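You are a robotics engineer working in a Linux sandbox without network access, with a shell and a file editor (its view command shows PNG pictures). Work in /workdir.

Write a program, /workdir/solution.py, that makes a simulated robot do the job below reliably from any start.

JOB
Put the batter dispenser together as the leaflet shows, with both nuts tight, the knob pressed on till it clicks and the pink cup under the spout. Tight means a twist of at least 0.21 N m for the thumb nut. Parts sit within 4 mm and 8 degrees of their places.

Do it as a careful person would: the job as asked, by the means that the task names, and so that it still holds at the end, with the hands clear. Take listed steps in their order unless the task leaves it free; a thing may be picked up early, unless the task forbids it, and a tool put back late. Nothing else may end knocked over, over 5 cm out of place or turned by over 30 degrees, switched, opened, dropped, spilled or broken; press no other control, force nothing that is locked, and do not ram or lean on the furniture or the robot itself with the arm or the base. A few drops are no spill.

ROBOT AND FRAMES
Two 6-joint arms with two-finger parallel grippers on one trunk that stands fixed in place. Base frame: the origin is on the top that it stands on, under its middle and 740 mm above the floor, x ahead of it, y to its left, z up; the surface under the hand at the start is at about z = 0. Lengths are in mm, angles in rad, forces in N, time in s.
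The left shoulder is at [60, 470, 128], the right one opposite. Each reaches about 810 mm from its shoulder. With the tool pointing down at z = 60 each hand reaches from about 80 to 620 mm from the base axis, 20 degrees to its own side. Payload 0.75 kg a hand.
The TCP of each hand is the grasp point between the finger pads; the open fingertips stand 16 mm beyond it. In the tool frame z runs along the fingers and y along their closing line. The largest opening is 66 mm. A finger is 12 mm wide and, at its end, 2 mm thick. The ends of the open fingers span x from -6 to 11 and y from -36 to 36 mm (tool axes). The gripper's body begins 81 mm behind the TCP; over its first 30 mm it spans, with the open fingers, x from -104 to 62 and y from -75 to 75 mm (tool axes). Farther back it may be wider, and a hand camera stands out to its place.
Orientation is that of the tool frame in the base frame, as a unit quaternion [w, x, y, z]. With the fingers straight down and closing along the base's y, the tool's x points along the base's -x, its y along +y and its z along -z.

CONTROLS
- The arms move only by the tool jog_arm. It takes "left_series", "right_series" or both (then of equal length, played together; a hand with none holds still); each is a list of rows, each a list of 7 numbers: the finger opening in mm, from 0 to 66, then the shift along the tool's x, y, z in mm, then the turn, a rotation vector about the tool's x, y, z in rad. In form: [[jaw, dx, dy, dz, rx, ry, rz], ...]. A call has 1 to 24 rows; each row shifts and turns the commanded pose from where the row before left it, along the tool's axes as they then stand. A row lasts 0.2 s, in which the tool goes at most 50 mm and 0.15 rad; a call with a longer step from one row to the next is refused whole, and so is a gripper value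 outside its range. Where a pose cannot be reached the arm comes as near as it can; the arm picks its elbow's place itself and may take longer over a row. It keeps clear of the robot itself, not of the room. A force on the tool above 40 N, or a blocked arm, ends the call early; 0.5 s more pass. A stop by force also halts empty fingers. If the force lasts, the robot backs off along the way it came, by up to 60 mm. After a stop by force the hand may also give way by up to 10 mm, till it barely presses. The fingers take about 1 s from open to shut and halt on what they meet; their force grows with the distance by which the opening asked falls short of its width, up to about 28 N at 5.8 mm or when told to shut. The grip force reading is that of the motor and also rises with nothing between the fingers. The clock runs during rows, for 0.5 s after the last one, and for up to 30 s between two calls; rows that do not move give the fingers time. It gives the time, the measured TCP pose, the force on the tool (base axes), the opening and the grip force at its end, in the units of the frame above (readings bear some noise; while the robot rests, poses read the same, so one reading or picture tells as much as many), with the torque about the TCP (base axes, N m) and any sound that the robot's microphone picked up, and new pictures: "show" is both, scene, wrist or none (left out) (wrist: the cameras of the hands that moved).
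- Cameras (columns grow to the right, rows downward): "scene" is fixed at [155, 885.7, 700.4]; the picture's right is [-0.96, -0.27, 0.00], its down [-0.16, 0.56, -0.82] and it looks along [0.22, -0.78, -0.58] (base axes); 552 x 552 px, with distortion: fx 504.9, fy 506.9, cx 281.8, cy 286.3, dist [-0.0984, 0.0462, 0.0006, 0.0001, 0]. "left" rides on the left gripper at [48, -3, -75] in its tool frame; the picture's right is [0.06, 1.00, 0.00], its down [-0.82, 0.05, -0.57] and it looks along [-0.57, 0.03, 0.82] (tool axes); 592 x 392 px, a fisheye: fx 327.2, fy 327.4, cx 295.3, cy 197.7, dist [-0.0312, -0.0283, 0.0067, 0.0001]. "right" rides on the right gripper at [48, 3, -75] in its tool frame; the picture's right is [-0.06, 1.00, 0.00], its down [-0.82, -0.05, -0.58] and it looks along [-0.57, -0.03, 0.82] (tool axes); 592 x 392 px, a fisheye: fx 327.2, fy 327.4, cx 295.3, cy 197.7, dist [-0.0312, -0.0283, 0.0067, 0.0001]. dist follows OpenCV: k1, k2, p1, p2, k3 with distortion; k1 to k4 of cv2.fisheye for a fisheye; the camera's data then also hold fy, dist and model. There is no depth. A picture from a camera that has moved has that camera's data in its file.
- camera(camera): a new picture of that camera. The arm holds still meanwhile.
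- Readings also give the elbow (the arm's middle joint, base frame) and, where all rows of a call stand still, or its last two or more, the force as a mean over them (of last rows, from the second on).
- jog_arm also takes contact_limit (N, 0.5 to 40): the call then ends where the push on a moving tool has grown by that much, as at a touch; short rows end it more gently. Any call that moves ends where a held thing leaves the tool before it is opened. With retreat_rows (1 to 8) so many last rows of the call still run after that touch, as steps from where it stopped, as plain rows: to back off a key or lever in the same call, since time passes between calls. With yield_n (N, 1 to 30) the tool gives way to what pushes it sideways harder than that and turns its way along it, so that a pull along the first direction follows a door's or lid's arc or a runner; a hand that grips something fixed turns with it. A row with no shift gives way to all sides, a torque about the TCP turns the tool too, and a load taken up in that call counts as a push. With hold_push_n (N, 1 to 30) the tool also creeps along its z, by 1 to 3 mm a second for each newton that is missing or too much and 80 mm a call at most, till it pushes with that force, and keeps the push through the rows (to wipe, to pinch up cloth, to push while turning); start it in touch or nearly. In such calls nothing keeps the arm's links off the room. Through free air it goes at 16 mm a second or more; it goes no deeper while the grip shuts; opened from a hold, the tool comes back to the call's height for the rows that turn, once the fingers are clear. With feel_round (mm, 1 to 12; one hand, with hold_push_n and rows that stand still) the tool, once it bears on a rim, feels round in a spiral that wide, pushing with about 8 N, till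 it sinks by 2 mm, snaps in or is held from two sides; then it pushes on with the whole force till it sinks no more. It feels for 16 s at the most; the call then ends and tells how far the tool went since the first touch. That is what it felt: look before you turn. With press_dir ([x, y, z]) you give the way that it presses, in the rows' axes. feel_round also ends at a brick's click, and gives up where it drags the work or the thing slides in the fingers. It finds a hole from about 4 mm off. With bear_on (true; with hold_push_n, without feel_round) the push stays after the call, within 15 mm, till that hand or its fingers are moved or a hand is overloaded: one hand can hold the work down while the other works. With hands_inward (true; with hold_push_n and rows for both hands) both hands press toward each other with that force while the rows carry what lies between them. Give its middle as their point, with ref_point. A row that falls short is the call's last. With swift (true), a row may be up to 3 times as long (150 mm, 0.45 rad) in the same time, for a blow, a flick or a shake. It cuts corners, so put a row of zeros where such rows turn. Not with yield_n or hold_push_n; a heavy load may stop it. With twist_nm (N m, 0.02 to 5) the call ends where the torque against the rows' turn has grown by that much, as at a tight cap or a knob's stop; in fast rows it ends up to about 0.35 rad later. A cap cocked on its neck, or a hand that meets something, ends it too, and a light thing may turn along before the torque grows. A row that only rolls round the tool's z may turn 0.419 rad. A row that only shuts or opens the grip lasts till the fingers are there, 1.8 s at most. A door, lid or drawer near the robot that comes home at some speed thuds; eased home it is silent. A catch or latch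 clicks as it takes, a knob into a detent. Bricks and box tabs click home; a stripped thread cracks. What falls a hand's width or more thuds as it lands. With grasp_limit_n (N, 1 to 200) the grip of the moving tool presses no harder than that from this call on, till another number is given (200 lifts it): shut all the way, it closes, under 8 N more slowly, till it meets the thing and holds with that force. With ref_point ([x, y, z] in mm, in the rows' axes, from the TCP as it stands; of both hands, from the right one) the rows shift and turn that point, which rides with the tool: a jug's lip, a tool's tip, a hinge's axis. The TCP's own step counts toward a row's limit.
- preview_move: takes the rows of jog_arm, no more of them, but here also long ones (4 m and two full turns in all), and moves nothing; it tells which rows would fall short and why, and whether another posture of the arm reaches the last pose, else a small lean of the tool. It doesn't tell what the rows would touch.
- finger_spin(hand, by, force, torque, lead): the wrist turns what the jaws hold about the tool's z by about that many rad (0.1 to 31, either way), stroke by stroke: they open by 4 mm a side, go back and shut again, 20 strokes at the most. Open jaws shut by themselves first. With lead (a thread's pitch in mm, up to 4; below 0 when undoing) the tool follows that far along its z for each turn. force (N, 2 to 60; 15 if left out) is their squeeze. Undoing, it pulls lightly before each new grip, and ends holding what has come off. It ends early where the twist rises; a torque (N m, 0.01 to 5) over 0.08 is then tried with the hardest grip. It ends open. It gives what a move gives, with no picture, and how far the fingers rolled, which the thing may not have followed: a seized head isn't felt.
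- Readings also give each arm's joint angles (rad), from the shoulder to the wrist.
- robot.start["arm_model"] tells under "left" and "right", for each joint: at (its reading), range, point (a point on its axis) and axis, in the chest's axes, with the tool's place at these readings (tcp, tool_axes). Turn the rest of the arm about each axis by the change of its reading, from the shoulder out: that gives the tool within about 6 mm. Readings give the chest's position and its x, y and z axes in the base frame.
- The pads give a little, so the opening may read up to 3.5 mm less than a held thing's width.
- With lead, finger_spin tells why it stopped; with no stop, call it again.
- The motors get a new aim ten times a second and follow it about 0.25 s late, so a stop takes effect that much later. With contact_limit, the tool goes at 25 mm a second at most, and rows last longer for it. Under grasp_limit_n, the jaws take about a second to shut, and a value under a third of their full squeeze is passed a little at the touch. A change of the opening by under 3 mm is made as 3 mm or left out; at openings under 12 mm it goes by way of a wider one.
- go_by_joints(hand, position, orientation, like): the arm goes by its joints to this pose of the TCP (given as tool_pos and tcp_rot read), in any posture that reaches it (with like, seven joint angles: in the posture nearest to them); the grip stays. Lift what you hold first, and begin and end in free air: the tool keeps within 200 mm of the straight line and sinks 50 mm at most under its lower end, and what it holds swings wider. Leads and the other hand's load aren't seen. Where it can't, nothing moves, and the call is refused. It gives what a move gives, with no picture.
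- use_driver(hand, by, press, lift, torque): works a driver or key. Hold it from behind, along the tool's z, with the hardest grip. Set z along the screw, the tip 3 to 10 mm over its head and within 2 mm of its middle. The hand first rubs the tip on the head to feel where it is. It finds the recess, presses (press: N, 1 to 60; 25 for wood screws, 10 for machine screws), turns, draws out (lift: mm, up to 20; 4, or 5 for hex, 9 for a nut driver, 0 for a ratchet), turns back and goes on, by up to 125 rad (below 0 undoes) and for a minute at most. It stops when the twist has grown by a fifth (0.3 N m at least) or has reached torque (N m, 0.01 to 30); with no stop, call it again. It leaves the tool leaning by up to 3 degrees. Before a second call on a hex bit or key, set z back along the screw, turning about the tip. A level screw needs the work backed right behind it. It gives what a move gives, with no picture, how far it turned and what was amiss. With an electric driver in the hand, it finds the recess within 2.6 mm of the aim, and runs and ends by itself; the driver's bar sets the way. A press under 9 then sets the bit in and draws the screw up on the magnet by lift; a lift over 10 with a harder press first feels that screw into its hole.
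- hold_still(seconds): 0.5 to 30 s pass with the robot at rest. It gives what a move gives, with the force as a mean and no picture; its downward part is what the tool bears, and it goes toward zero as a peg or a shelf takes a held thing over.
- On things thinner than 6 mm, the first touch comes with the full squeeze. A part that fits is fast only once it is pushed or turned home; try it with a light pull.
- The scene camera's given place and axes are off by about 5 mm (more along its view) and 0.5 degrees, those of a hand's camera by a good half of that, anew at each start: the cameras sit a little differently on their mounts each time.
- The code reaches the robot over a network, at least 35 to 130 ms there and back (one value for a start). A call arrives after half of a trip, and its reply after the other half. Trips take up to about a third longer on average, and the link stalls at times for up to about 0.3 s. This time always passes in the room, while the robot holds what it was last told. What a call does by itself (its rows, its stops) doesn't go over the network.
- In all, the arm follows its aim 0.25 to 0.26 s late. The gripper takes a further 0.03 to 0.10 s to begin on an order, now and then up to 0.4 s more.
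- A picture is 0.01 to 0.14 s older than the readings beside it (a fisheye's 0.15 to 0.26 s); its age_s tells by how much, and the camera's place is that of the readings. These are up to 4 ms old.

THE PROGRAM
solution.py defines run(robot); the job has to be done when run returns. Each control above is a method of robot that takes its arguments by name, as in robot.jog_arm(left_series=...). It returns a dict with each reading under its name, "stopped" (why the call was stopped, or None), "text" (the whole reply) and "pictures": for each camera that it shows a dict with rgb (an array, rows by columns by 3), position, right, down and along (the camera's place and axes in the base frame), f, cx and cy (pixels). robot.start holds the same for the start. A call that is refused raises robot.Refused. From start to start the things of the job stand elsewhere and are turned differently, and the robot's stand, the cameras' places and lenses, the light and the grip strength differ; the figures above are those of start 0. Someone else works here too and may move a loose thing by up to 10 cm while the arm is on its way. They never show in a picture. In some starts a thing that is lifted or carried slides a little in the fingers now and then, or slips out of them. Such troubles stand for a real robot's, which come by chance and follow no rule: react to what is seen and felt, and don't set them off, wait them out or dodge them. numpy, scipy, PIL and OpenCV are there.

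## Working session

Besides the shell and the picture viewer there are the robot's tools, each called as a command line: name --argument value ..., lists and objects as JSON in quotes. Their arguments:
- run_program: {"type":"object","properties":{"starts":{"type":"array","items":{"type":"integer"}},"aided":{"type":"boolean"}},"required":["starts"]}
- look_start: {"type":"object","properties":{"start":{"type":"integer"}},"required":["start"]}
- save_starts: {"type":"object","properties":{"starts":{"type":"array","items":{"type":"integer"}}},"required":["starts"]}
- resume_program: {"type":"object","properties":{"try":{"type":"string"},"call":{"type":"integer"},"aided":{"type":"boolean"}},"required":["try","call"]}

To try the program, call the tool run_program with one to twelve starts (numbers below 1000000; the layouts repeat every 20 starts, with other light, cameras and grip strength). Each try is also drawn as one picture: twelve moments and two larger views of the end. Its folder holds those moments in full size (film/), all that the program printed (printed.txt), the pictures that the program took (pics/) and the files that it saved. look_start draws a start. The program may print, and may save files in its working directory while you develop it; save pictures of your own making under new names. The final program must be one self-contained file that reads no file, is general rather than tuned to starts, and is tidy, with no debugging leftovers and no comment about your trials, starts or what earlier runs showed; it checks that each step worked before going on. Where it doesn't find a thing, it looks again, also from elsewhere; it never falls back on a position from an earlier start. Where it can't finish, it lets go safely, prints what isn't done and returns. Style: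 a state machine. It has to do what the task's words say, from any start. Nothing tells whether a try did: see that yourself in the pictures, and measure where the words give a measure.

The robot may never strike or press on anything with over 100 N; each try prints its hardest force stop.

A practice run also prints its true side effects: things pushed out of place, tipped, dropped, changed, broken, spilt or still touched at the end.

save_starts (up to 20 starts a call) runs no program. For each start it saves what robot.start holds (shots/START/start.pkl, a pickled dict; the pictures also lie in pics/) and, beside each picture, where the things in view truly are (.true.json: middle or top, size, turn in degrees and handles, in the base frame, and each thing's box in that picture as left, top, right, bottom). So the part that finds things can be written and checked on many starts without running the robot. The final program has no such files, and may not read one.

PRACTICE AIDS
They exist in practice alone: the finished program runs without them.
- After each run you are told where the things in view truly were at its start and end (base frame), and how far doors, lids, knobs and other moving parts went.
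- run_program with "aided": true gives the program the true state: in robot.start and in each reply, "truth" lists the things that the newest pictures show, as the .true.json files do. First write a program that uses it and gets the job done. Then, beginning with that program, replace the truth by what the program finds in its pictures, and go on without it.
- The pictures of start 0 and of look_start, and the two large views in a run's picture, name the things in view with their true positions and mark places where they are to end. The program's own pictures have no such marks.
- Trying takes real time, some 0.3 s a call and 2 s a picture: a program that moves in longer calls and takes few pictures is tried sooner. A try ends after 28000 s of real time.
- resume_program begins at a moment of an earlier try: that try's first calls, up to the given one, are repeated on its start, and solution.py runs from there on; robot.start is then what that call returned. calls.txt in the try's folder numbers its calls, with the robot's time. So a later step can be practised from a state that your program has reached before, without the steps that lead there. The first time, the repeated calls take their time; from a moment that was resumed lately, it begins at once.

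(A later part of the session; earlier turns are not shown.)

```bash
cd /workdir; cat src/86_skills.py src/75_space.py
```

```text
# ----------------------------------------------------------------------------- skills

# The left hand's places (x, y, heading in degrees) for looking over the board, and over the rest of the table.
LOOKOUTS = ((210, 390, -90), (170, 150, -30), (330, 110, -70), (290, 260, 10), (410, 280, -50), (470, 400, -95))
FURTHER_LOOKOUTS = ((470, 170, -10), (300, 330, 60), (200, 260, -150), (110, 270, -100))


class Worker:
    """Looks at parts, takes them and sets them down."""

    def __init__(self, robot):
        self.world, self.board = World(), Part("board")
        self.rig, self.finder = Rig(robot, self.world), Finder(self.world, self.board)
        self.planner = Planner(self.rig, self.board)

    def load(self, hand):
        return next((part for part in self.world.parts if part.holder is hand), None)

    def go(self, hand, goal, jaw=None):
        """Travels to a posture, sending the other hand home if it is in the way."""
        jaw, other = hand.jaw if jaw is None else jaw, self.rig.other(hand)
        route = self.planner.space(hand, max(jaw, hand.opening)).route(hand.joints, goal)
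        if route is None and travel(other.joints, other.home) > 40 and goal is not hand.home:
            self.park(other)
            route = self.planner.space(hand, max(jaw, hand.opening)).route(hand.joints, goal)
        if route is None:
            raise Trouble("no free route for the %s hand" % hand.name)
        hand.jaw = jaw
        self.rig.move({hand: route})
        hand.recall_command()

    def reach(self, hand, tool, jaw=None):
        goal = min(hand.postures(tool), key=discomfort, default=None)
        if goal is None:
            raise Trouble("a pose is out of reach")
        self.go(hand, goal, jaw)

    def park(self, *hands):
        for hand in hands:
            if travel(hand.joints, hand.home) > 40:
                self.go(hand, hand.home)

    def look_round(self, lookouts, variant):
        """Pictures of the table, from places that change with the variant."""
        views, swerve = [], turn(Z * 2.4 * variant) @ X * min(variant, 1)
        self.park(*self.rig.hands)
        for hand in self.rig.hands:
            for x, y, yaw in lookouts:
                tool = pose((x + 30 * swerve[0], (y + 30 * swerve[1]) * hand.side, 290), facing((yaw + 15 * swerve[0]) * hand.side * DEG))
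                space = self.planner.space(hand, WIDEST)
                paths = (space.along([shifted(tool, rise * Z)], 25) for rise in (0, 45, 80))
                for path in itertools.islice(filter(None, paths), 1):
                    self.go(hand, path[0], WIDEST)
                    views.append(self.rig.picture(hand))
            self.park(hand)
        return views

    def watch(self, hands, focus, parts, avoid=(), **options):
        """Takes one of the free hands to where it sees the parts well; returns that hand, or None."""
        choices = {hand: self.planner.viewpoint(hand, focus, parts, avoid, **options) for hand in hands}
        hand = max(hands, key=lambda each: choices[each][0])
        if choices[hand][0] > 0:
            self.go(hand, choices[hand][1], WIDEST)
            return hand
        return None

    def close_looks(self, part):
        """Pictures of a part from two sides; where none is free, the hands are cleared and look from farther off."""
        views, near = [], max(140, 2.2 * part.reach)
        for _ in range(3):
            hand = self.watch(self.rig.hands, part.centre(), [part], [view.eye for view in views], radius=part.reach,
                              distances=(near, near + 45, near + 110), slopes=(20, 32, 45, 60))
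            if hand:
                views.append(self.rig.picture(hand))
            else:
                self.park(*self.rig.hands)
                near += 50
            if len(views) == 2:
                break
        return views

    def inspect(self, part):
        """Makes sure from near how a part lies; tells whether it is there."""
        views = self.close_looks(part)
        found = bool(views) and self.finder.refind(views, part)
        if found:
            self.level(part)
            self.world.fit(views, [part])
            debug_views(self, views, [part])
        return found

    def seek(self, views, part):
        """Looks from near at the places that have the colour of a part which the views did not make out."""
        for _, spot in self.finder.spots(views, part, 2):
            if part.frame is None:
                self.world.put(part, resting(part, spot + Z * self.finder.floor(spot)), spread(5, 5, 0.1))
                if not self.inspect(part):
                    self.world.lose(part)

    def level(self, part):
        """A part that stands nearly on end on one floor stands quite on end."""
        up = np.sign(part.frame[2, 2])
        foot = place(part.frame, part.skin[up * part.skin[:, 2] < (up * part.skin[:, 2]).min() + 1])
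        if part.name == "stand":
            if lean(part.frame) < 2 * DEG:
                self.world.put(part, levelled(part.frame), spread(2, 0.2, 0.0007, 0.01))
        elif part.name in SMALL and abs(part.frame[2, 2]) > np.cos(12 * DEG) and abs(self.finder.floor(foot) - foot[:, 2].mean()).max() < 4:
            spot = np.r_[part.centre()[:2], self.finder.floor(foot).max()]
            self.world.put(part, resting(part, spot, np.diag([1, up, up])), spread(1, 0.5, 0.002))
        elif part.name != "yoke":
            self.world.put(part, righted(part.frame), spread(1, 1, 0.01))

    def follow(self, views, parts, near, far=None):
        """Refits parts of which the first may have moved a little, or else by more; returns its support, 0 if it is not seen."""
        fits = []
        for doubt, searches in ((near, (5,)), (far, (24, 4))):
            if doubt is not None and max([support for support, _ in fits], default=0) < CLEARLY_SEEN:
                saved = self.world.snapshot()
                self.world.loosen(parts[0], doubt)
                self.world.fit(views, parts, searches=searches)
                support, count = self.world.support(views, parts[0])
                log("   follow", parts[0].name, searches[0], round(support, 2), count, np.array([100 * self.world.support([v], p)[0] for p in parts for v in views]).round())
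                debug_views(self, views, parts)
                if support > parts[0].least_support() and count > 12:
                    fits.append((support - 0.002 * searches[0], self.world.snapshot()))
                self.world.restore(saved, views)
        if not fits:
            return 0.0
        support, snapshot = max(fits, key=lambda fit: fit[0])
        self.world.restore(snapshot, views)
        return support

    def look(self, hands):
        return [self.rig.picture(hand) for hand in hands]

    def grips(self, hand, part):
        return max(part.grip.width - 6, 0.8) < hand.opening < part.grip.width + 4

    def close_in(self, part, hand, hold):
        """Brings the open fingers round a part, looking at it on the way."""
        rig = self.rig
        self.reach(hand, backed(part.frame @ hold, APPROACH), gape(part.grip))
        for distance in (22, 5):
            before = part.centre()
            seen = self.follow(self.look([hand]), [part], spread(1, 0.3, 0.003, 0.005), spread(8, 0.5, 0.005, 0.05))
            if not seen or norm(part.centre() - before) > 7:
                raise Trouble("the %s is not where it was" % part.name)
            tool = part.frame @ hold
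            rig.settle(hand, backed(tool, max(distance, min(norm(hand.now()[:3, 3] - tool[:3, 3]) - 8, 35))), tolerance=1.5, tries=4)
            rig.glide(hand, backed(tool, distance))
        if rig.settle(hand, tool, part.grip.depth * Z) > 4:
            raise Trouble("the fingers do not get round the %s" % part.name)

    def grasp(self, part, hand, hold):
        self.park(self.rig.other(hand))
        self.close_in(part, hand, hold)
        self.rig.set_jaws([hand], 0, part.grip.force)
        log("   grip opening %.1f" % hand.opening)
        if not self.grips(hand, part):
            raise Trouble("the fingers missed the %s" % part.name)
        frame = inverse(hand.now()) @ part.frame
        self.world.put(part, shifted(frame, -Y * (frame @ hold)[1, 3]), spread(0.5, 0.5, 0.01, 0.01), hand)

    def follow_load(self, part, eyes, others=()):
        """Refits a held part, and the things near it, from new pictures."""
        views = self.look(eyes)
        if part.name == "spring":
            self.finder.find_coils(views[0], part, 0.05)
        if not self.grips(part.holder, part) or not self.follow(views, [part, *others], spread(1, 1, 0.03, 0.01), spread(4, 4, 0.15, 0.05)):
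            raise Trouble("the %s has slipped" % part.name)
        log("   in hand", describe(part.frame))
        return views

    def refind_load(self, part):
        """Looks with both hands how a part now sits in the fingers; tells whether they see it."""
        hand, before = part.holder, part.frame
        at, pads = hand.now() @ before, place(hand.now(), part.grip.depth * Z)
        eye = self.watch([self.rig.other(hand)], place(at, part.middle), [part], [place(hand.now(), hand.mount[:3, 3])], radius=part.reach)
        views = self.look(filter(None, (hand, eye)))
        if part.name == "spring" and any(self.finder.find_coils(views[0], part, tilt) > 0.62 for tilt in (0.05, 0.25, 0.25)):
            return True
        turns = [hand.now()[:3, 1] * angle for angle in range(-60, 61, 12)] + [hand.now()[:3, 0] * angle for angle in (-22, -11, 11, 22)]
        guesses = [(-0.002 * norm(vector), turned(at, turn(vector * DEG), pads)) for vector in turns]
        found = self.finder.choose(views, part, guesses, (24, 8, 4))
        self.world.put(part, inverse(hand.now()) @ part.frame if found else before, spread(1, 1, 0.02, 0.02), hand)
        return bool(found)

    def let_go(self, hand, opening):
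        """Opens the fingers and draws them back."""
        part = self.load(hand)
        if part:
            self.world.put(part, hand.now() @ part.frame, spread(1, 1, 0.02, 0.01))
        self.rig.set_jaws([hand], opening)
        self.withdraw(hand)

    def retreat(self, hand, shifts, stride):
        """Makes the first of some short moves that ends with room round the hand, or else the roomiest."""
        space, gaps = self.planner.space(hand), []
        for shift in shifts:
            joints = hand.posture_near(shifted(hand.now(), shift), hand.joints, margin=0.05)
            gaps.append(min(space.gap(joints), 4) if joints is not None and abs(joints - hand.joints).max() < 1 else -np.inf)
        if max(gaps) > -np.inf:
            self.rig.glide(hand, shifted(hand.now(), shifts[np.argmax(gaps)]), stride)

    def withdraw(self, hand):
        self.retreat(hand, [-share * APPROACH * hand.now()[:3, 2] for share in (1, 0.75, 0.55)], 10)

    def rise(self, hand, height):
        self.retreat(hand, [share * height * Z for share in (1, 0.7, 0.4)], 15)

    def lower(self, part, mouth, seat, guided=0.0, enough=-2.5, hardest=12.0):
        """Lowers a held part from mouth toward seat till it bears, or till its height over the seat is small enough.
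        Below the height guided, the part is left to find its own way sideways."""
        hand, last = part.holder, -np.inf
        foot, span = part.frame[:3, 3], max(mouth[2, 3] - seat[2, 3], 1.0)
        for _ in range(40):
            here, push = place(hand.now(), foot), -hand.strain(foot)[2]
            height = here[2] - seat[2, 3]
            log("     lower h %.1f push %.1f off" % (height, push), (here - blend(seat, mouth, np.clip(height / span, 0, 1))[:3, 3])[:2], hand.force)
            if height < enough or push > 1.45 * hardest or (push > min(hardest, 3.5 if height < 2 else 7) and last - height < 0.7):
                break
            step = min(3.5 if height > span - 3 else np.clip((height - 3) / 2, 3, 14), max(1.2 * hardest - max(push, 0), 1.5))
            at = blend(seat, mouth, np.clip((height - step) / span, 0, 1))
            at[2, 3], last = here[2] - step, height
            if height < guided:
                at[:2, 3] += np.clip(here - at[:3, 3], -1.5, 1.5)[:2]
            self.rig.move({hand: [hand.correction(at @ inverse(part.frame), foot, 0.05, 0.9)]}, 10, free=False)

    def stand_on_board(self, part, rest):
        """Sets a held part down in a resting pose."""
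        hand = part.holder
        self.reach(hand, shifted(rest, LIFT * Z) @ inverse(part.frame))
        self.follow([self.rig.picture(hand)], [part, self.board], spread(1, 1, 0.03, 0.01), spread(4, 4, 0.15, 0.05))
        self.rig.glide(hand, shifted(rest, 9 * Z) @ inverse(part.frame))
        self.rig.settle(hand, shifted(rest, 5 * Z) @ inverse(part.frame), part.frame[:3, 3], 1.5, 0.03, 5)
        self.lower(part, shifted(rest, 5 * Z), rest)
        self.let_go(hand, release_gape(part.grip))

    def carry(self, stand, frames, holds):
        """Takes the stand through its poses, a post in each hand. Where a shoulder cannot keep it lifted, that end is dragged."""
        rig, last = self.rig, stand.frame
        for hand, hold in holds.items():
            self.close_in(stand, hand, hold)
        rig.set_jaws(rig.hands, 0)
        if not all(self.grips(hand, stand) for hand in rig.hands):
            raise Trouble("the fingers missed the posts")
        holds = {hand: inverse(stand.frame) @ hand.now() for hand in rig.hands}
        unloaded = {hand: hand.drift.copy() for hand in rig.hands}
        try:
            rig.move({hand: hand.path_through([shifted(hand.now(), TAKE_UP * Z)]) for hand in rig.hands}, 9)
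            for frame, height in [(frame, CARRIED) for frame in (frames[0], *frames)] + [(frames[-1], -5)]:
                tools = {hand: frame @ inverse(last) @ hand.now() for hand in rig.hands}
                for hand, tool in tools.items():
                    tool[2, 3] = min((frame @ holds[hand])[2, 3] + height, hand.now()[2, 3] + hand.spare_lift())
                rig.move({hand: hand.path_through([tool]) for hand, tool in tools.items()}, 7)
                last, misses = frame, np.array([(hand.now() - frame @ hold)[:3, 3] for hand, hold in holds.items()])
                log("   slide", describe(last), insets(self.board, last), misses.ravel(), [hand.force for hand in rig.hands], np.array([(hand.command-hand.joints)[1]*1e3 for hand in rig.hands]))
                self.world.put(stand, shifted(frame, misses.mean(0) * [1, 1, 0]), spread(4, 1, 0.005, 0.03))
                if norm(misses[:, :2]).max() > 18:
                    raise Trouble("the stand does not come along")
        finally:
            for hand in rig.hands:
                hand.drift = unloaded[hand]
            rig.relax(*rig.hands)
        log("   carried", [((hand.now() - last @ hold)[:3, 3], hand.force, hand.opening) for hand, hold in holds.items()])
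        rig.set_jaws(rig.hands, gape(stand.grip))
        for hand in rig.hands:
            self.withdraw(hand)


# ------------------------------------------------------------------------- free space

ROOMY, TALLEST, CEILING = 50.0, 215.0, 680.0
FIXTURES = [tube(0, radius, height, (x, y, 0)).skin(20) for x, y, radius, height in
            ((60, 470, 105, 25), (60, -470, 105, 25), (60, 470, 65, 120), (60, -470, 65, 120), (0, 0, 60, 90))]
FIXTURES.append(place(pose(70 * Z, turn(-0.33 * Y)), tube(0, 45, 700, 0 * Z).skin(25)))
BOX_EDGES = HAND_BODY[2].skin(20)


def ground(board, points, edge=0.0):
    """Height to keep above: the board, the bare table, or the clutter and the wall beyond it."""
    if board.frame is None:
        return np.where(abs(points[:, 1]) < 420, TALLEST, 90.0) * (points[:, 0] > 130)
    x, y, _ = local(board.frame, points).T
    on_board = (abs(x) < BOARD_HALF[0] + edge) & (abs(y) < BOARD_HALF[1] + edge)
    return np.where(x > 380, CEILING, np.where(y < -420, 90.0, BOARD_TOP * on_board))


def discomfort(joints):
    """Grows toward the joints' limits and the postures in which the arm moves badly."""
    ends = np.minimum(joints - JOINT_RANGE[:, 0], JOINT_RANGE[:, 1] - joints)
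    near = np.r_[0.35 - ends, 0.75 - joints[2], joints[2] - 2.2, 0.6 - abs(joints[4])].clip(0)
    return 0.3 * abs(joints[3]) + 0.12 * abs(joints[5]) + 8 * near @ near


class Space:
    """What one arm, with its load, has to keep clear of."""

    def __init__(self, hand, board, obstacles, opening, load=None):
        self.hand, self.board, self.fingers = hand, board, finger_hulls(round(opening))
        points = np.vstack(FIXTURES + obstacles)
        self.points = points[points[:, 2] > ground(board, points, -2) + 1.5]
        sparse = self.points[::5]
        self.sparse = sparse[norm(sparse[:, :2] - hand.shoulder()[:2]) > 110]
        self.corners = np.vstack([hull.corners for hull in self.fingers + HAND_BODY])
        self.spare = np.where(self.corners[:, 2] < -60, 5.0, 0.0)
        self.load = None if load is None else cKDTree(load)
        if load is not None:
            self.corners = np.vstack([self.corners, load[::7]])
            self.spare = np.pad(self.spare, (0, len(load[::7])))
        self.low, self.high = self.corners.min(0) - ROOMY, self.corners.max(0) + ROOMY

    def gap(self, joints):
        """The least clearance in this posture, up to ROOMY."""
        frames = self.hand.links(joints)
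        shoulder, elbow, wrist = [frame[:3, 3] for frame in frames[1:4]]
        corners, box = place(frames[6], self.corners), place(frames[6], BOX_EDGES)
        gaps = [ROOMY, (corners[:, 2] - ground(self.board, corners) - self.spare).min(), CEILING - max(corners[:, 2].max(), elbow[2]),
                4 * (norm((wrist - shoulder)[:2]) - 138), 5 * (segment_gap(box, elbow, wrist).min() - 28),
                segment_gap(corners, shoulder, elbow).min() - LINK_RADII[0],
                segment_gap(self.sparse, shoulder, elbow).min() - LINK_RADII[0],
                segment_gap(self.sparse, elbow, wrist).min() - LINK_RADII[1]]
        near = local(frames[6], self.points)
        near = near[((near > self.low) & (near < self.high)).all(1)]
        if len(near) and min(gaps) > 0:
            gaps += [hull.gap(near).min() for hull in self.fingers] + [hull.gap(near).min() - 5 for hull in HAND_BODY]
            if self.load is not None:
                gaps.append(self.load.query(near, distance_upper_bound=ROOMY)[0].min() - 2)
        return min(gaps)

    def along(self, tools, margins):
        """Postures through the tool poses that keep their margins, or None."""
        path, like = [], None
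        for tool in tools:
            options = self.hand.postures(tool, margin=0.08)
            joints = min(options, key=discomfort if like is None else functools.partial(travel, like), default=None)
            if joints is None or joints[2] < 0.35 or abs(joints[4]) < 0.25 or (path and abs(joints - like).max() > 0.6):
                return None
            path, like = path + [joints], joints
        return path if all(self.gap(joints) > margin for joints, margin in zip(path, np.broadcast_to(margins, len(path)))) else None

    def route(self, start, goal):
        """Waypoints to the goal, if need be by way of the home posture; or None."""
        route, home = self.search(start, goal, 24, 0.08) or self.search(start, goal, 14, 0.03), self.hand.home
        if route is None and min(travel(start, home), travel(goal, home)) > 40 and self.gap(home) > 14:
            legs = self.route(start, home), self.route(home, goal)
            route = legs[0] + legs[1] if all(legs) else None
        return route

    def search(self, start, goal, margin, widening):
        """Waypoints that keep the margin, which shrinks only toward ends that lie nearer to things; or None."""
        ends = [(joints, self.gap(joints) - 1.5) for joints in (start, goal)]

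        def spare(joints):
            return self.gap(joints) - min(margin, *(gap + widening * travel(joints, end) for end, gap in ends))

        def passable(a, b):
            share, length = 0.0, travel(a, b) + 1e-6
            while share < 1:
                room = spare(a + (b - a) * share)
                if room < 0:
                    return False
                share += max(room, 9) / length
            return True

        if passable(start, goal):
            return [goal]
        dice, nodes = np.random.default_rng(0), [start, goal, self.hand.home]
        for end, rise in itertools.product((start, goal), (40, 90, 160)):
            tool = self.hand.tool(end)
            ways = [Z, -tool[:3, 2]] + [unit(aside + Z / 2) for aside in (X, Y, -X, -Y) if rise < 100]
            ways = [self.hand.posture_near(shifted(tool, way * rise), end) for way in ways]
            nodes += [joints for joints in ways + [end - np.eye(6)[1] * rise / 400] if joints is not None]
        verdicts = {}
        for spread in (0.15, 0.3, 0.45):
            nodes += [start + (goal - start) * dice.random() + dice.normal([0, -spread, 0, 0, 0, 0], spread) for _ in range(24)]
            inside = [(joints > JOINT_RANGE[:, 0] + 0.1).all() and (joints < JOINT_RANGE[:, 1] - 0.1).all() for joints in nodes]
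            usable = np.array([i < 2 or (inside[i] and spare(joints) >= 0) for i, joints in enumerate(nodes)])
            lengths = (travel(np.array(nodes)[:, None], np.array(nodes)) + 60) * np.outer(usable, usable)
            for _ in range(150):
                for edge in [edge for edge, good in verdicts.items() if not good]:
                    lengths[edge] = 0
                before, chain = shortest_path(lengths, indices=0, return_predecessors=True)[1], [1]
                while chain[0] > 0:
                    chain.insert(0, before[chain[0]])
                if chain[0] < 0:
                    break
                for edge in zip(chain, chain[1:]):
                    if edge not in verdicts:
                        verdicts[edge] = passable(nodes[edge[0]], nodes[edge[1]])
                    if not verdicts[edge]:
                        break
                else:
                    return [nodes[i] for i in chain[1:]]
        return None
```

```bash
cd /workdir; cat /tmp/b1.py; cat src/50_view.py | sed -n 1,90p; cd dev; (OMP_NUM_THREADS=1 python3 fnd.py > /tmp/fnd_out.txt 2>&1 &) ; sleep 1; echo started
```

```text
import sys;sys.path.insert(0,'/workdir/dev')
import os;os.chdir('/workdir/dev')
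from sim import *
import core
core.log=lambda *a:print(*a)
d='/workdir/runs/'+sys.argv[1]
w=Worker(Fake(0));V=load_views(w.rig,d,0,30)[:12];F=Finder(w.world,w.board)
core.SEEN=0.1
F.find_board(V)
ims=[]
for v in V:
    logs = np.log(cv2.GaussianBlur(v.rgb.astype(np.float32), (0, 0), 0.8) + 4)
    hues = logs[..., ::2] - logs[..., 1:2]
    level = logs.max(2) - np.percentile(logs.max(2)[v.free > 0], 70)
    P,uv,n=w.world.visible(v,w.board);r,g=v.edges(uv,n,1)
    print(v.owner.name,100*colour_cast(hues[(level > -0.6) & (v.free > 0)]),w.world.support([v],w.board),'near %.2f strong %.2f'%(np.mean(abs(r)<.9),np.mean(g>3)),np.percentile(g,[25,50,75]))
    im=(255*(v.rgb[...,::-1]/255.)**0.7).astype(np.uint8).copy()
    for u,a,b in zip(uv,r,g): cv2.circle(im,tuple(int(x) for x in np.round(u*16)),16,(0,255,0) if abs(a)<.9 and b>3 else (0,0,255) if b>3 else (255,0,0),-1,cv2.LINE_AA,4)
    ims.append(im[::-1,::-1])
cv2.imwrite('/workdir/view/a.jpg',np.vstack([np.hstack(ims[i:i+3]) for i in (0,3,6,9)]))
# ------------------------------------------------------------------------- pictures

COARSE = 5
GREEN, WOOD = np.array([-0.22, -0.13]), np.array([0.13, -0.27])


def sample(image, pixels):
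    flat = np.asarray(pixels, np.float32).reshape(-1, 2)
    padded = np.vstack([flat, np.zeros((256 - len(flat) % 256, 2), np.float32)]).reshape(-1, 256, 2)
    out = cv2.remap(image, padded, None, cv2.INTER_LINEAR, borderMode=cv2.BORDER_REPLICATE)
    return out.reshape(padded.size // 2, -1)[:len(flat)].reshape(pixels.shape[:-1] + image.shape[2:])


def structure(image, blur):
    """The direction of the edges at each pixel, at twice its angle, and their energy."""
    gx, gy = [np.atleast_3d(cv2.Sobel(image, cv2.CV_32F, i, 1 - i, scale=1 / 8)) for i in (1, 0)]
    return cv2.GaussianBlur(np.dstack([(gx * gx - gy * gy).sum(2), 2 * (gx * gy).sum(2), (gx * gx + gy * gy).sum(2)]), (0, 0), blur)


def colour_cast(counts, near, reach):
    """How far the two commonest hues (logarithms of red and blue over green) lie from those of the table and the board."""
    counts = np.sqrt(cv2.GaussianBlur(counts.astype(np.float32), (0, 0), 2.5) + 1)
    steps = np.arange(-reach, reach + 0.005, 0.01)
    casts = near + np.stack(np.meshgrid(steps, steps), -1).reshape(-1, 2)
    return casts[np.argmax(np.prod([sample(counts, 100 * (hue + casts + 1)) for hue in (GREEN, WOOD)], 0))]


def camera_pose(picture):
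    u, _, v = np.linalg.svd(np.c_[picture["right"], picture["down"], picture["along"]])
    return pose(picture["position"], u @ v)


class View:
    """One picture of a hand's camera, with the postures and openings of the arms, and a small shake of its own."""

    def __init__(self, picture, owner, joints, openings):
        self.owner, self.joints, self.openings = owner, joints, openings
        self.rgb, self.distortion, self.shake = np.asarray(picture["rgb"]), np.array(picture["dist"], float), np.eye(4)
        self.focal, self.centre = np.array([picture["f"], picture["fy"]]), np.array([picture["cx"], picture["cy"]])
        self.image = cv2.GaussianBlur(16 * np.sqrt(self.rgb.astype(np.float32) + 8), (0, 0), 0.7)
        self.free = np.zeros(self.rgb.shape[:2], np.float32)
        self.free[3:-3, 3:-3] = 1
        self.locate()
        self.mask_fingers()

    def locate(self):
        self.pose = self.owner.tool(self.joints[self.owner]) @ self.owner.mount @ self.shake
        self.eye = self.pose[:3, 3]

    def mask_fingers(self):
        rows, columns = np.indices(self.free.shape)
        hidden = (np.hypot(columns - self.centre[0], rows - self.centre[1]) > 0.95 * self.focal[0]).astype(np.uint8)
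        for hull in finger_hulls(round(self.openings[self.owner])):
            points = local(self.owner.mount, hull.skin(4))
            points = points[points[:, 2] > 0.3 * norm(points)]
            if len(points) > 2:
                cv2.fillConvexPoly(hidden, cv2.convexHull(self.pixels(points).round().astype(np.int32)), 1)
        self.free *= 1 - cv2.dilate(hidden, np.ones((7, 7), np.uint8))

    def pixels(self, points):
        k, radius = self.distortion, norm(points[..., :2]) + 1e-9
        angle = np.minimum(np.arctan2(radius, points[..., 2]), 1.5)
        s = angle * angle
        gain = angle * (1 + s * (k[0] + s * (k[1] + s * (k[2] + s * k[3])))) / radius
        return points[..., :2] * gain[..., None] * self.focal + self.centre

    def project(self, points):
        return self.pixels(local(self.pose, points))

    def normals(self, points, tangents):
        pixels = self.project(points)
        along = unit(self.project(points + 0.1 * tangents) - pixels)
        return pixels, np.stack([along[..., 1], -along[..., 0]], -1)

    def slopes(self, points, normals):
        """Pixels along the normals for each motion of the points about the origin."""
        moved = self.project(points[:, None] + 0.01 * np.eye(3)) - self.project(points)[:, None]
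        gain = (moved * normals[:, None]).sum(2) / 0.01
        return np.c_[gain, np.cross(points, gain)]

    def tints(self):
        """A mask, 0 to 255, for each colour of the scene."""
        logs = np.log(cv2.GaussianBlur(self.rgb.astype(np.float32), (0, 0), 0.8) + 4)
        hues = logs[..., ::2] - logs[..., 1:2]
        level = logs.max(2) - np.percentile(logs.max(2)[self.free > 0], 70)
        counts = np.histogram2d(*hues[(level > -0.6) & (self.free > 0)].T[::-1], 201, [(-1.005, 1.005)] * 2)[0]
        self.owner.hues += counts
        warm, cool = (hues - colour_cast(counts, colour_cast(self.owner.hues, 0, 0.55), 0.04)).transpose(2, 0, 1)
        lit, yellow = level > -0.85, warm - cool
started
```

```bash
cd /workdir; cp dev/stub.py solution.py; cat solution.py; cat dev/build.sh
```

```text
import sys;sys.path.insert(0,'/workdir/dev')
from core import *
def run(robot):
    dev_run(robot,lambda j,s:j.counts['troubles',len(j.mounted)]>6)
#!/bin/bash
cd /workdir; cat src/*.py dev/debug.py > dev/core.py
python3 dev/final.py
```

run_program --starts '[1055,1038,1169,1104,1113,1164,1095,1196]' --aided true

```text
start 1055: the program ran to its end; ended at 1555 s after 893 calls; force stops 0; side effects: none; picture: runs/055_start1055/film.png
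truly, at the start (base frame, mm): dispenser stand middle [223.0, -9.0, 103.0], turned 134.0 degrees; small pink cup middle [246.0, -208.0, 27.0], turned 59.0 degrees; funnel yoke middle [301.0, 263.0, 28.0], turned 0.0 degrees; batter funnel middle [354.0, -384.0, 80.0], turned -177.0 degrees; valve rod middle [416.0, -207.0, 105.0], turned -90.0 degrees; valve spring middle [394.0, -105.0, 26.0], turned 43.0 degrees; funnel lid middle [228.0, -340.0, 27.0], turned 8.0 degrees; thumb nut middle [118.0, 199.0, 9.0], turned 12.0 degrees; thumb nut middle [352.0, 172.0, 21.0], turned -169.0 degrees; valve knob middle [386.0, 102.0, 25.0], turned 93.0 degrees; dispenser board middle [316.0, -22.0, 20.0], turned -90.0 degrees; dispenser leaflet middle [588.0, 278.0, 133.0], turned -90.0 degrees
truly, at the end (base frame, mm): dispenser stand middle [237.0, -9.0, 103.0], turned 94.0 degrees; small pink cup middle [237.0, -8.0, 53.0], turned -12.0 degrees; funnel yoke middle [237.0, -9.0, 176.0], turned -86.0 degrees; batter funnel middle [237.0, -9.0, 151.0], turned -130.0 degrees; valve rod middle [237.0, -8.0, 177.0], turned -56.0 degrees; funnel lid middle [236.0, -7.0, 226.0], turned -111.0 degrees; thumb nut middle [243.0, -103.0, 188.0], turned 39.0 degrees; thumb nut middle [230.0, 86.0, 188.0], turned 142.0 degrees; valve knob middle [237.0, -7.0, 273.0], turned 67.0 degrees; steamer cloth middle [422.0, -585.0, 27.0], its own corners [[345.0, -532.0, 3.0], [311.0, -637.0, 2.0], [456.0, -657.0, 0.0], [450.0, -447.0, 47.0]], 25% lying open; dispenser leaflet middle [588.0, 278.0, 133.0], turned -90.0 degrees
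Trouble in next_step: the cup is not in sight
The dispenser is put together.

start 1038: the program ran to its end; ended at 1561 s after 922 calls; force stops 0; side effects: none; picture: runs/055_start1038/film.png
truly, at the start (base frame, mm): dispenser stand middle [262.0, -13.0, 103.0], turned -40.0 degrees; small pink cup middle [397.0, -186.0, 27.0], turned 64.0 degrees; funnel yoke middle [351.0, 263.0, 28.0], turned 0.0 degrees; batter funnel middle [483.0, -72.0, 80.0], turned 0.0 degrees; valve rod middle [466.0, -207.0, 105.0], turned -90.0 degrees; valve spring middle [497.0, -176.0, 26.0], turned -114.0 degrees; funnel lid middle [344.0, -326.0, 27.0], turned 70.0 degrees; thumb nut middle [192.0, 167.0, 11.0], turned -161.0 degrees; thumb nut middle [409.0, 147.0, 21.0], turned -167.0 degrees; valve knob middle [490.0, 145.0, 25.0], turned -78.0 degrees; dispenser board middle [366.0, -22.0, 20.0], turned -90.0 degrees; dispenser leaflet middle [638.0, 278.0, 133.0], turned -90.0 degrees
truly, at the end (base frame, mm): dispenser stand middle [291.0, -8.0, 103.0], turned -82.0 degrees; small pink cup middle [289.0, -8.0, 53.0], turned 93.0 degrees; funnel yoke middle [291.0, -7.0, 176.0], turned -82.0 degrees; batter funnel middle [291.0, -6.0, 151.0], turned 30.0 degrees; valve rod middle [291.0, -6.0, 177.0], turned -62.0 degrees; funnel lid middle [292.0, -6.0, 226.0], turned 34.0 degrees; thumb nut middle [277.0, 86.0, 188.0], turned -61.0 degrees; thumb nut middle [304.0, -102.0, 188.0], turned 92.0 degrees; valve knob middle [293.0, -7.0, 273.0], turned -100.0 degrees; steamer cloth middle [473.0, -585.0, 27.0], its own corners [[395.0, -532.0, 3.0], [362.0, -637.0, 2.0], [506.0, -656.0, 0.0], [500.0, -447.0, 47.0]], 25% lying open;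 dispenser leaflet middle [638.0, 278.0, 133.0], turned -90.0 degrees
Trouble in next_step: a move was stopped: None
Trouble in insert: the spring does not go on
The dispenser is put together.

start 1169: the program ran to its end; ended at 1593 s after 918 calls; force stops 0; side effects: none; picture: runs/055_start1169/film.png
truly, at the start (base frame, mm): dispenser stand middle [265.0, -103.0, 97.0], turned -174.0 degrees; small pink cup middle [453.0, -51.0, 27.0], turned -68.0 degrees; funnel yoke middle [351.0, 213.0, 28.0], turned 0.0 degrees; batter funnel middle [486.0, -358.0, 80.0], turned 158.0 degrees; valve rod middle [466.0, -257.0, 105.0], turned -90.0 degrees; valve spring middle [438.0, -194.0, 26.0], turned -12.0 degrees; funnel lid middle [254.0, -260.0, 27.0], turned 135.0 degrees; thumb nut middle [158.0, 114.0, 9.0], turned -156.0 degrees; thumb nut middle [361.0, 8.0, 21.0], turned 57.0 degrees; valve knob middle [386.0, 95.0, 25.0], turned -18.0 degrees; dispenser board middle [366.0, -72.0, 20.0], turned -90.0 degrees; dispenser leaflet middle [638.0, 228.0, 133.0], turned -90.0 degrees
truly, at the end (base frame, mm): dispenser stand middle [273.0, -52.0, 103.0], turned 94.0 degrees; small pink cup middle [274.0, -52.0, 53.0], turned -49.0 degrees; funnel yoke middle [273.0, -53.0, 176.0], turned -86.0 degrees; batter funnel middle [273.0, -52.0, 151.0], turned -169.0 degrees; funnel lid middle [274.0, -53.0, 226.0], turned 35.0 degrees; thumb nut middle [266.0, 43.0, 188.0], turned -159.0 degrees; thumb nut middle [280.0, -147.0, 188.0], turned 10.0 degrees; valve knob middle [274.0, -52.0, 273.0], turned -43.0 degrees; steamer cloth middle [472.0, -635.0, 27.0], its own corners [[395.0, -582.0, 3.0], [361.0, -687.0, 2.0], [506.0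, -707.0, 0.0], [500.0, -497.0, 47.0]], 25% lying open; dispenser leaflet middle [638.0, 228.0, 133.0], turned -90.0 degrees
Trouble in ready_stand: the stand does not come along
The dispenser is put together.

start 1104: the program ran to its end; ended at 1604 s after 890 calls; force stops 0; side effects: dispenser funnel is still touched; picture: runs/055_start1104/film.png
truly, at the start (base frame, mm): dispenser stand middle [458.0, 41.0, 103.0], turned -92.0 degrees; small pink cup middle [333.0, -25.0, 27.0], turned -166.0 degrees; funnel yoke middle [350.0, 313.0, 28.0], turned 0.0 degrees; batter funnel middle [465.0, -296.0, 80.0], turned -17.0 degrees; valve rod middle [464.0, -158.0, 105.0], turned -90.0 degrees; valve spring middle [361.0, -211.0, 26.0], turned 32.0 degrees; funnel lid middle [198.0, -172.0, 26.0], turned -10.0 degrees; thumb nut middle [210.0, 215.0, 21.0], turned -122.0 degrees; thumb nut middle [375.0, 213.0, 21.0], turned -105.0 degrees; valve knob middle [318.0, 128.0, 25.0], turned 10.0 degrees; dispenser board middle [365.0, 28.0, 20.0], turned -90.0 degrees; dispenser leaflet middle [638.0, 328.0, 133.0], turned -90.0 degrees
truly, at the end (base frame, mm): dispenser stand middle [340.0, 3.0, 103.0], turned -82.0 degrees; small pink cup middle [341.0, 4.0, 53.0], turned -161.0 degrees; funnel yoke middle [340.0, 3.0, 176.0], turned -82.0 degrees; batter funnel middle [510.0, -345.0, 143.0], turned -7.0 degrees; valve rod middle [464.0, -157.0, 105.0], turned -90.0 degrees; valve spring middle [361.0, -211.0, 26.0], turned 32.0 degrees; funnel lid middle [197.0, -172.0, 25.0], turned -10.0 degrees; thumb nut middle [354.0, -91.0, 188.0], turned -166.0 degrees; thumb nut middle [327.0, 97.0, 188.0], turned -134.0 degrees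; valve knob middle [291.0, 176.0, 25.0], turned 25.0 degrees; steamer cloth middle [473.0, -535.0, 27.0], its own corners [[395.0, -482.0, 3.0], [362.0, -587.0, 2.0], [506.0, -606.0, 0.0], [500.0, -397.0, 47.0]], 25% lying open; dispenser leaflet middle [638.0, 328.0, 133.0], turned -90.0 degrees; dispenser board middle [364.0, 28.0, 20.0], turned -90.0 degrees
Trouble in approach: the yoke has slipped
Trouble in approach: a move was stopped: stopped in row 4 (left hand): the held thing left the tool; the commanded pose is now the measured one
Trouble in insert: the yoke does not go on
Trouble in pick: a move was stopped: stopped in row 7 (right hand): the held thing left the tool; the commanded pose is now the measured one
Trouble in pick: the funnel has slipped
Trouble in put_down: a pose is out of reach
Trouble in put_down: a pose is out of reach
Trouble in put_down: a pose is out of reach
Trouble in put_down: a pose is out of reach
Trouble in put_down: a pose is out of reach

start 1113: the program ran to its end; ended at 1767 s after 967 calls; force stops 0; side effects: none; picture: runs/055_start1113/film.png
truly, at the start (base frame, mm): dispenser stand middle [463.0, -128.0, 97.0], turned 4.0 degrees; small pink cup middle [254.0, -56.0, 27.0], turned -25.0 degrees; funnel yoke middle [348.0, 226.0, 28.0], turned -1.0 degrees; batter funnel middle [389.0, -397.0, 80.0], turned -106.0 degrees; valve rod middle [455.0, -246.0, 105.0], turned -91.0 degrees; valve spring middle [499.0, -273.0, 26.0], turned -164.0 degrees; funnel lid middle [198.0, -226.0, 27.0], turned -48.0 degrees; thumb nut middle [186.0, 207.0, 15.0], turned 3.0 degrees; thumb nut middle [354.0, 106.0, 21.0], turned -55.0 degrees; valve knob middle [481.0, 81.0, 25.0], turned -46.0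 degrees; dispenser board middle [358.0, -59.0, 20.0], turned -91.0 degrees; dispenser leaflet middle [650.0, 280.0, 133.0], turned -90.0 degrees
truly, at the end (base frame, mm): dispenser stand middle [322.0, -37.0, 103.0], turned -59.0 degrees; small pink cup middle [321.0, -38.0, 53.0], turned -54.0 degrees; funnel yoke middle [322.0, -37.0, 176.0], turned -59.0 degrees; batter funnel middle [322.0, -36.0, 151.0], turned -37.0 degrees; valve rod middle [323.0, -36.0, 177.0], turned -59.0 degrees; funnel lid middle [323.0, -36.0, 226.0], turned -154.0 degrees; thumb nut middle [273.0, 45.0, 188.0], turned -127.0 degrees; thumb nut middle [370.0, -119.0, 188.0], turned 174.0 degrees; valve knob middle [324.0, -37.0, 273.0], turned -45.0 degrees; steamer cloth middle [472.0, -635.0, 27.0], its own corners [[395.0, -582.0, 3.0], [361.0, -687.0, 2.0], [506.0, -707.0, 0.0], [500.0, -497.0, 47.0]], 25% lying open; dispenser leaflet middle [650.0, 280.0, 133.0], turned -90.0 degrees
The dispenser is put together.

start 1164: the program ran to its end; ended at 1576 s after 909 calls; force stops 0; side effects: none; picture: runs/055_start1164/film.png
truly, at the start (base frame, mm): dispenser stand middle [458.0, 41.0, 103.0], turned -92.0 degrees; small pink cup middle [333.0, -25.0, 27.0], turned -166.0 degrees; funnel yoke middle [350.0, 313.0, 28.0], turned 0.0 degrees; batter funnel middle [465.0, -296.0, 80.0], turned -17.0 degrees; valve rod middle [464.0, -158.0, 105.0], turned -90.0 degrees; valve spring middle [361.0, -211.0, 26.0], turned 32.0 degrees; funnel lid middle [198.0, -172.0, 26.0], turned -10.0 degrees; thumb nut middle [210.0, 215.0, 21.0], turned -122.0 degrees; thumb nut middle [375.0, 212.0, 21.0], turned -105.0 degrees; valve knob middle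 [318.0, 128.0, 25.0], turned 10.0 degrees; dispenser board middle [365.0, 27.0, 20.0], turned -90.0 degrees; dispenser leaflet middle [638.0, 328.0, 133.0], turned -90.0 degrees
truly, at the end (base frame, mm): dispenser stand middle [367.0, -18.0, 103.0], turned -83.0 degrees; small pink cup middle [367.0, -18.0, 53.0], turned -160.0 degrees; funnel yoke middle [367.0, -19.0, 176.0], turned -83.0 degrees; batter funnel middle [367.0, -18.0, 151.0], turned 11.0 degrees; valve rod middle [367.0, -18.0, 177.0], turned -79.0 degrees; funnel lid middle [366.0, -18.0, 226.0], turned 26.0 degrees; thumb nut middle [379.0, -113.0, 188.0], turned -133.0 degrees; thumb nut middle [355.0, 76.0, 188.0], turned -137.0 degrees; valve knob middle [366.0, -16.0, 273.0], turned 92.0 degrees; steamer cloth middle [472.0, -535.0, 27.0], its own corners [[395.0, -482.0, 3.0], [361.0, -587.0, 2.0], [506.0, -607.0, 0.0], [500.0, -397.0, 47.0]], 25% lying open; dispenser leaflet middle [638.0, 328.0, 133.0], turned -90.0 degrees
Trouble in pick: the spring is not where it was
The dispenser is put together.

start 1095: the program ran to its end; ended at 1470 s after 841 calls; force stops 0; side effects: none; picture: runs/055_start1095/film.png
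truly, at the start (base frame, mm): dispenser stand middle [223.0, -9.0, 103.0], turned 134.0 degrees; small pink cup middle [246.0, -208.0, 27.0], turned 59.0 degrees; funnel yoke middle [301.0, 263.0, 28.0], turned 0.0 degrees; batter funnel middle [354.0, -384.0, 80.0], turned -177.0 degrees; valve rod middle [416.0, -207.0, 105.0], turned -90.0 degrees; valve spring middle [394.0, -105.0, 26.0], turned 43.0 degrees; funnel lid middle [228.0, -340.0, 27.0], turned 8.0 degrees; thumb nut middle [118.0, 199.0, 9.0], turned 12.0 degrees; thumb nut middle [352.0, 172.0, 21.0], turned -169.0 degrees; valve knob middle [386.0, 102.0, 25.0], turned 93.0 degrees; dispenser board middle [316.0, -22.0, 20.0], turned -90.0 degrees; dispenser leaflet middle [588.0, 278.0, 133.0], turned -90.0 degrees
truly, at the end (base frame, mm): dispenser stand middle [236.0, -11.0, 103.0], turned 93.0 degrees; small pink cup middle [235.0, -10.0, 53.0], turned 63.0 degrees; funnel yoke middle [236.0, -10.0, 176.0], turned -88.0 degrees; batter funnel middle [237.0, -10.0, 151.0], turned -130.0 degrees; valve rod middle [237.0, -9.0, 177.0], turned -58.0 degrees; funnel lid middle [238.0, -10.0, 226.0], turned -111.0 degrees; thumb nut middle [240.0, -106.0, 188.0], turned 38.0 degrees; thumb nut middle [232.0, 84.0, 188.0], turned 137.0 degrees; valve knob middle [237.0, -9.0, 273.0], turned 65.0 degrees; steamer cloth middle [423.0, -585.0, 27.0], its own corners [[345.0, -532.0, 3.0], [312.0, -637.0, 2.0], [456.0, -656.0, 0.0], [450.0, -447.0, 47.0]], 25% lying open; dispenser leaflet middle [588.0, 278.0, 133.0], turned -90.0 degrees
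Trouble in insert: the yoke does not go on
The dispenser is put together.

start 1196: the program ran to its end; ended at 1637 s after 966 calls; force stops 0; side effects: none; picture: runs/055_start1196/film.png
truly, at the start (base frame, mm): dispenser stand middle [377.0, -48.0, 103.0], turned -178.0 degrees; small pink cup middle [207.0, -163.0, 27.0], turned 22.0 degrees; funnel yoke middle [351.0, 313.0, 28.0], turned 0.0 degrees; batter funnel middle [470.0, -262.0, 80.0], turned -164.0 degrees; valve rod middle [466.0, -157.0, 105.0], turned -90.0 degrees; valve spring middle [536.0, -133.0, 14.0], turned -39.0 degrees; funnel lid middle [262.0, -321.0, 27.0], turned 88.0 degrees; thumb nut middle [232.0, 86.0, 21.0], turned -141.0 degrees; thumb nut middle [493.0, 255.0, 21.0], turned -86.0 degrees; valve knob middle [455.0, 146.0, 25.0], turned 31.0 degrees; purple puto pack middle [146.0, -685.0, 23.0], turned 3.0 degrees; steamer cloth middle [472.0, -535.0, 27.0], its own corners [[395.0, -482.0, 3.0], [361.0, -587.0, 2.0], [506.0, -607.0, 0.0], [500.0, -397.0, 47.0]], 25% lying open; dispenser board middle [366.0, 28.0, 20.0], turned -90.0 degrees
truly, at the end (base frame, mm): dispenser stand middle [338.0, 12.0, 103.0], turned -117.0 degrees; small pink cup middle [337.0, 12.0, 53.0], turned 34.0 degrees; funnel yoke middle [338.0, 12.0, 176.0], turned -117.0 degrees; batter funnel middle [338.0, 13.0, 151.0], turned -111.0 degrees; valve rod middle [338.0, 12.0, 177.0], turned -56.0 degrees; funnel lid middle [338.0, 13.0, 226.0], turned -29.0 degrees; thumb nut middle [295.0, -73.0, 188.0], turned 157.0 degrees; thumb nut middle [380.0, 97.0, 188.0], turned -121.0 degrees; valve knob middle [339.0, 12.0, 273.0], turned 48.0 degrees; steamer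 cloth middle [472.0, -535.0, 27.0], its own corners [[395.0, -482.0, 3.0], [361.0, -587.0, 2.0], [506.0, -607.0, 0.0], [500.0, -397.0, 47.0]], 25% lying open; dispenser leaflet middle [638.0, 328.0, 133.0], turned -90.0 degrees
Trouble in regrip: the nut is not seen on its stud
Trouble in approach: a pose is out of reach
The dispenser is put together.
```

```bash
cd /workdir; cat /tmp/fnd_out.txt | tail -30; python3 dev/sm.py 055 1104 | tail -80
```

```text
20 board True 0.70 [1.5 1.2] 2.0s
21 board True 0.69 [-1.1  0.7] 2.1s
   stand err [0.3 0.4 7. ] tilt 4/4 sup 0.81 13.5s
22 board True 0.68 [ 0.7 -0.6] 2.4s
23 board True 0.69 [ 0.7 -1.5] 2.6s
24 board True 0.64 [ 1.4 -2.4] 6.3s
25 board True 0.78 [2.2 2.3] 3.1s
26 board True 0.71 [ 0.3 -0.7] 3.9s
27 board True 0.67 [-3.2  0.7] 8.3s
28 board True 0.70 [ 5.8 -3.5] 6.8s
29 board True 0.72 [1.2 0.8] 5.0s
30 board True 0.71 [6.6 2. ] 3.2s
31 board True 0.71 [-1.3 -0. ] 2.5s
   spring err [-0.7  3.3  2.4] tilt 113/90 sup 0.61 3.3s
33 board True 0.69 [2.7 0.4] 5.3s
   nut NOT FOUND
36 board True 0.71 [ 0.1 -2. ] 2.9s
37 board True 0.58 [ 1.9 -1.8] 6.8s
leaflet [ 48.    0.9 -37.9  29.1  91. ] [1.5 2.  1.3 0.5 5.7] 78.0
stand [-0.   0.2  5.7  0.1 80.5] [0.7 0.8 0.5 0.4 4.6] 65.0
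yoke [-0.2  1.1 -0.4  0.3 82.6] [1.2 0.5 1.1 1.  7.9] 59.0
lid [-0.7 -0.2 -0.8  0.4 83.8] [1.7 0.6 0.7 0.2 3.5] 75.0
funnel [ 0.2 -0.5  1.1  0.3 71.1] [1.5 1.1 0.6 0.2 5.3] 54.0
rod [ 0.3 -0.2  1.8  0.4 79.3] [0.9 0.9 0.4 0.1 4.6] 70.0
knob [ 0.3  0.6 -0.4  1.3 78.5] [0.7 0.7 0.7 2.3 6.9] 59.0
cup [-0.3  0.4 -0.3  0.4 67.4] [1.1 0.7 0.5 0.3 7.9] 57.0
nut [ 0.   0.5 -1.2  2.5 80.7] [1.  0.7 0.7 2.7 6.5] 66.0
spring [ 0.4  0.1  0.7  2.6 66.1] [1.1 1.4 1.5 5.4 5.3] 61.0
===== 055_start1104 layout 4  890 1389 STATE recover the funnel in the yoke
survey@0 
   32 235 site [373. -6.2 12. ] [ 0. -0. 88.2] deg 9 ['cup', 'knob']
clear_site@32 put_by@51 
   64 270 site [342.7 -7.8 12. ] [ 0. -0. 98.1] deg 10 ['knob']
clear_site@64 put_by@85 
   100 308 site [342.5 -7.4 12. ] [ 0. 0. 98.1] deg 9 []
   138 343 carried [(array([0.9, 4.5, 0.3]), array([-0.6, 0. , 1.9]), 15.6), (array([-5. , 4.1, 0.5]), array([-0.9, -2. , -6.9]), 15.4)]
survey@141 [216 cup] 
   239 460 TROUBLE the yoke has slipped
   255 481 <jog_arm> stopped in row 4 (left hand): the held thing left the tool; the commanded pose is now the measured one stopped in row 4 (left hand): the held thing left
   255 481 TROUBLE a move was stopped: stopped in row 4 (left hand): the held thing left the tool; the commanded pose is now the measured one
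survey@257 
   352 678 TROUBLE the yoke does not go on
[382 yoke] tw. 33. 31. 33.] [575 first nut] put_by@599 tw. 25. 34. 39.] [798 second nut] 
   818 1281 <jog_arm> stopped in row 7 (right hand): the held thing left the tool; the commanded pose is now the measured one stopped in row 7 (right hand): the held thing l
   818 1281 TROUBLE a move was stopped: stopped in row 7 (right hand): the held thing left the tool; the commanded pose is now the measured one
survey@820 
   881 1368 TROUBLE the funnel has slipped
put_down@883 
   883 1373 TROUBLE a pose is out of reach
put_down@885 
   885 1378 TROUBLE a pose is out of reach
put_down@887 
   887 1382 TROUBLE a pose is out of reach
put_down@889 
   889 1386 TROUBLE a pose is out of reach
put_down@890 
   890 1389 TROUBLE a pose is out of reach
```

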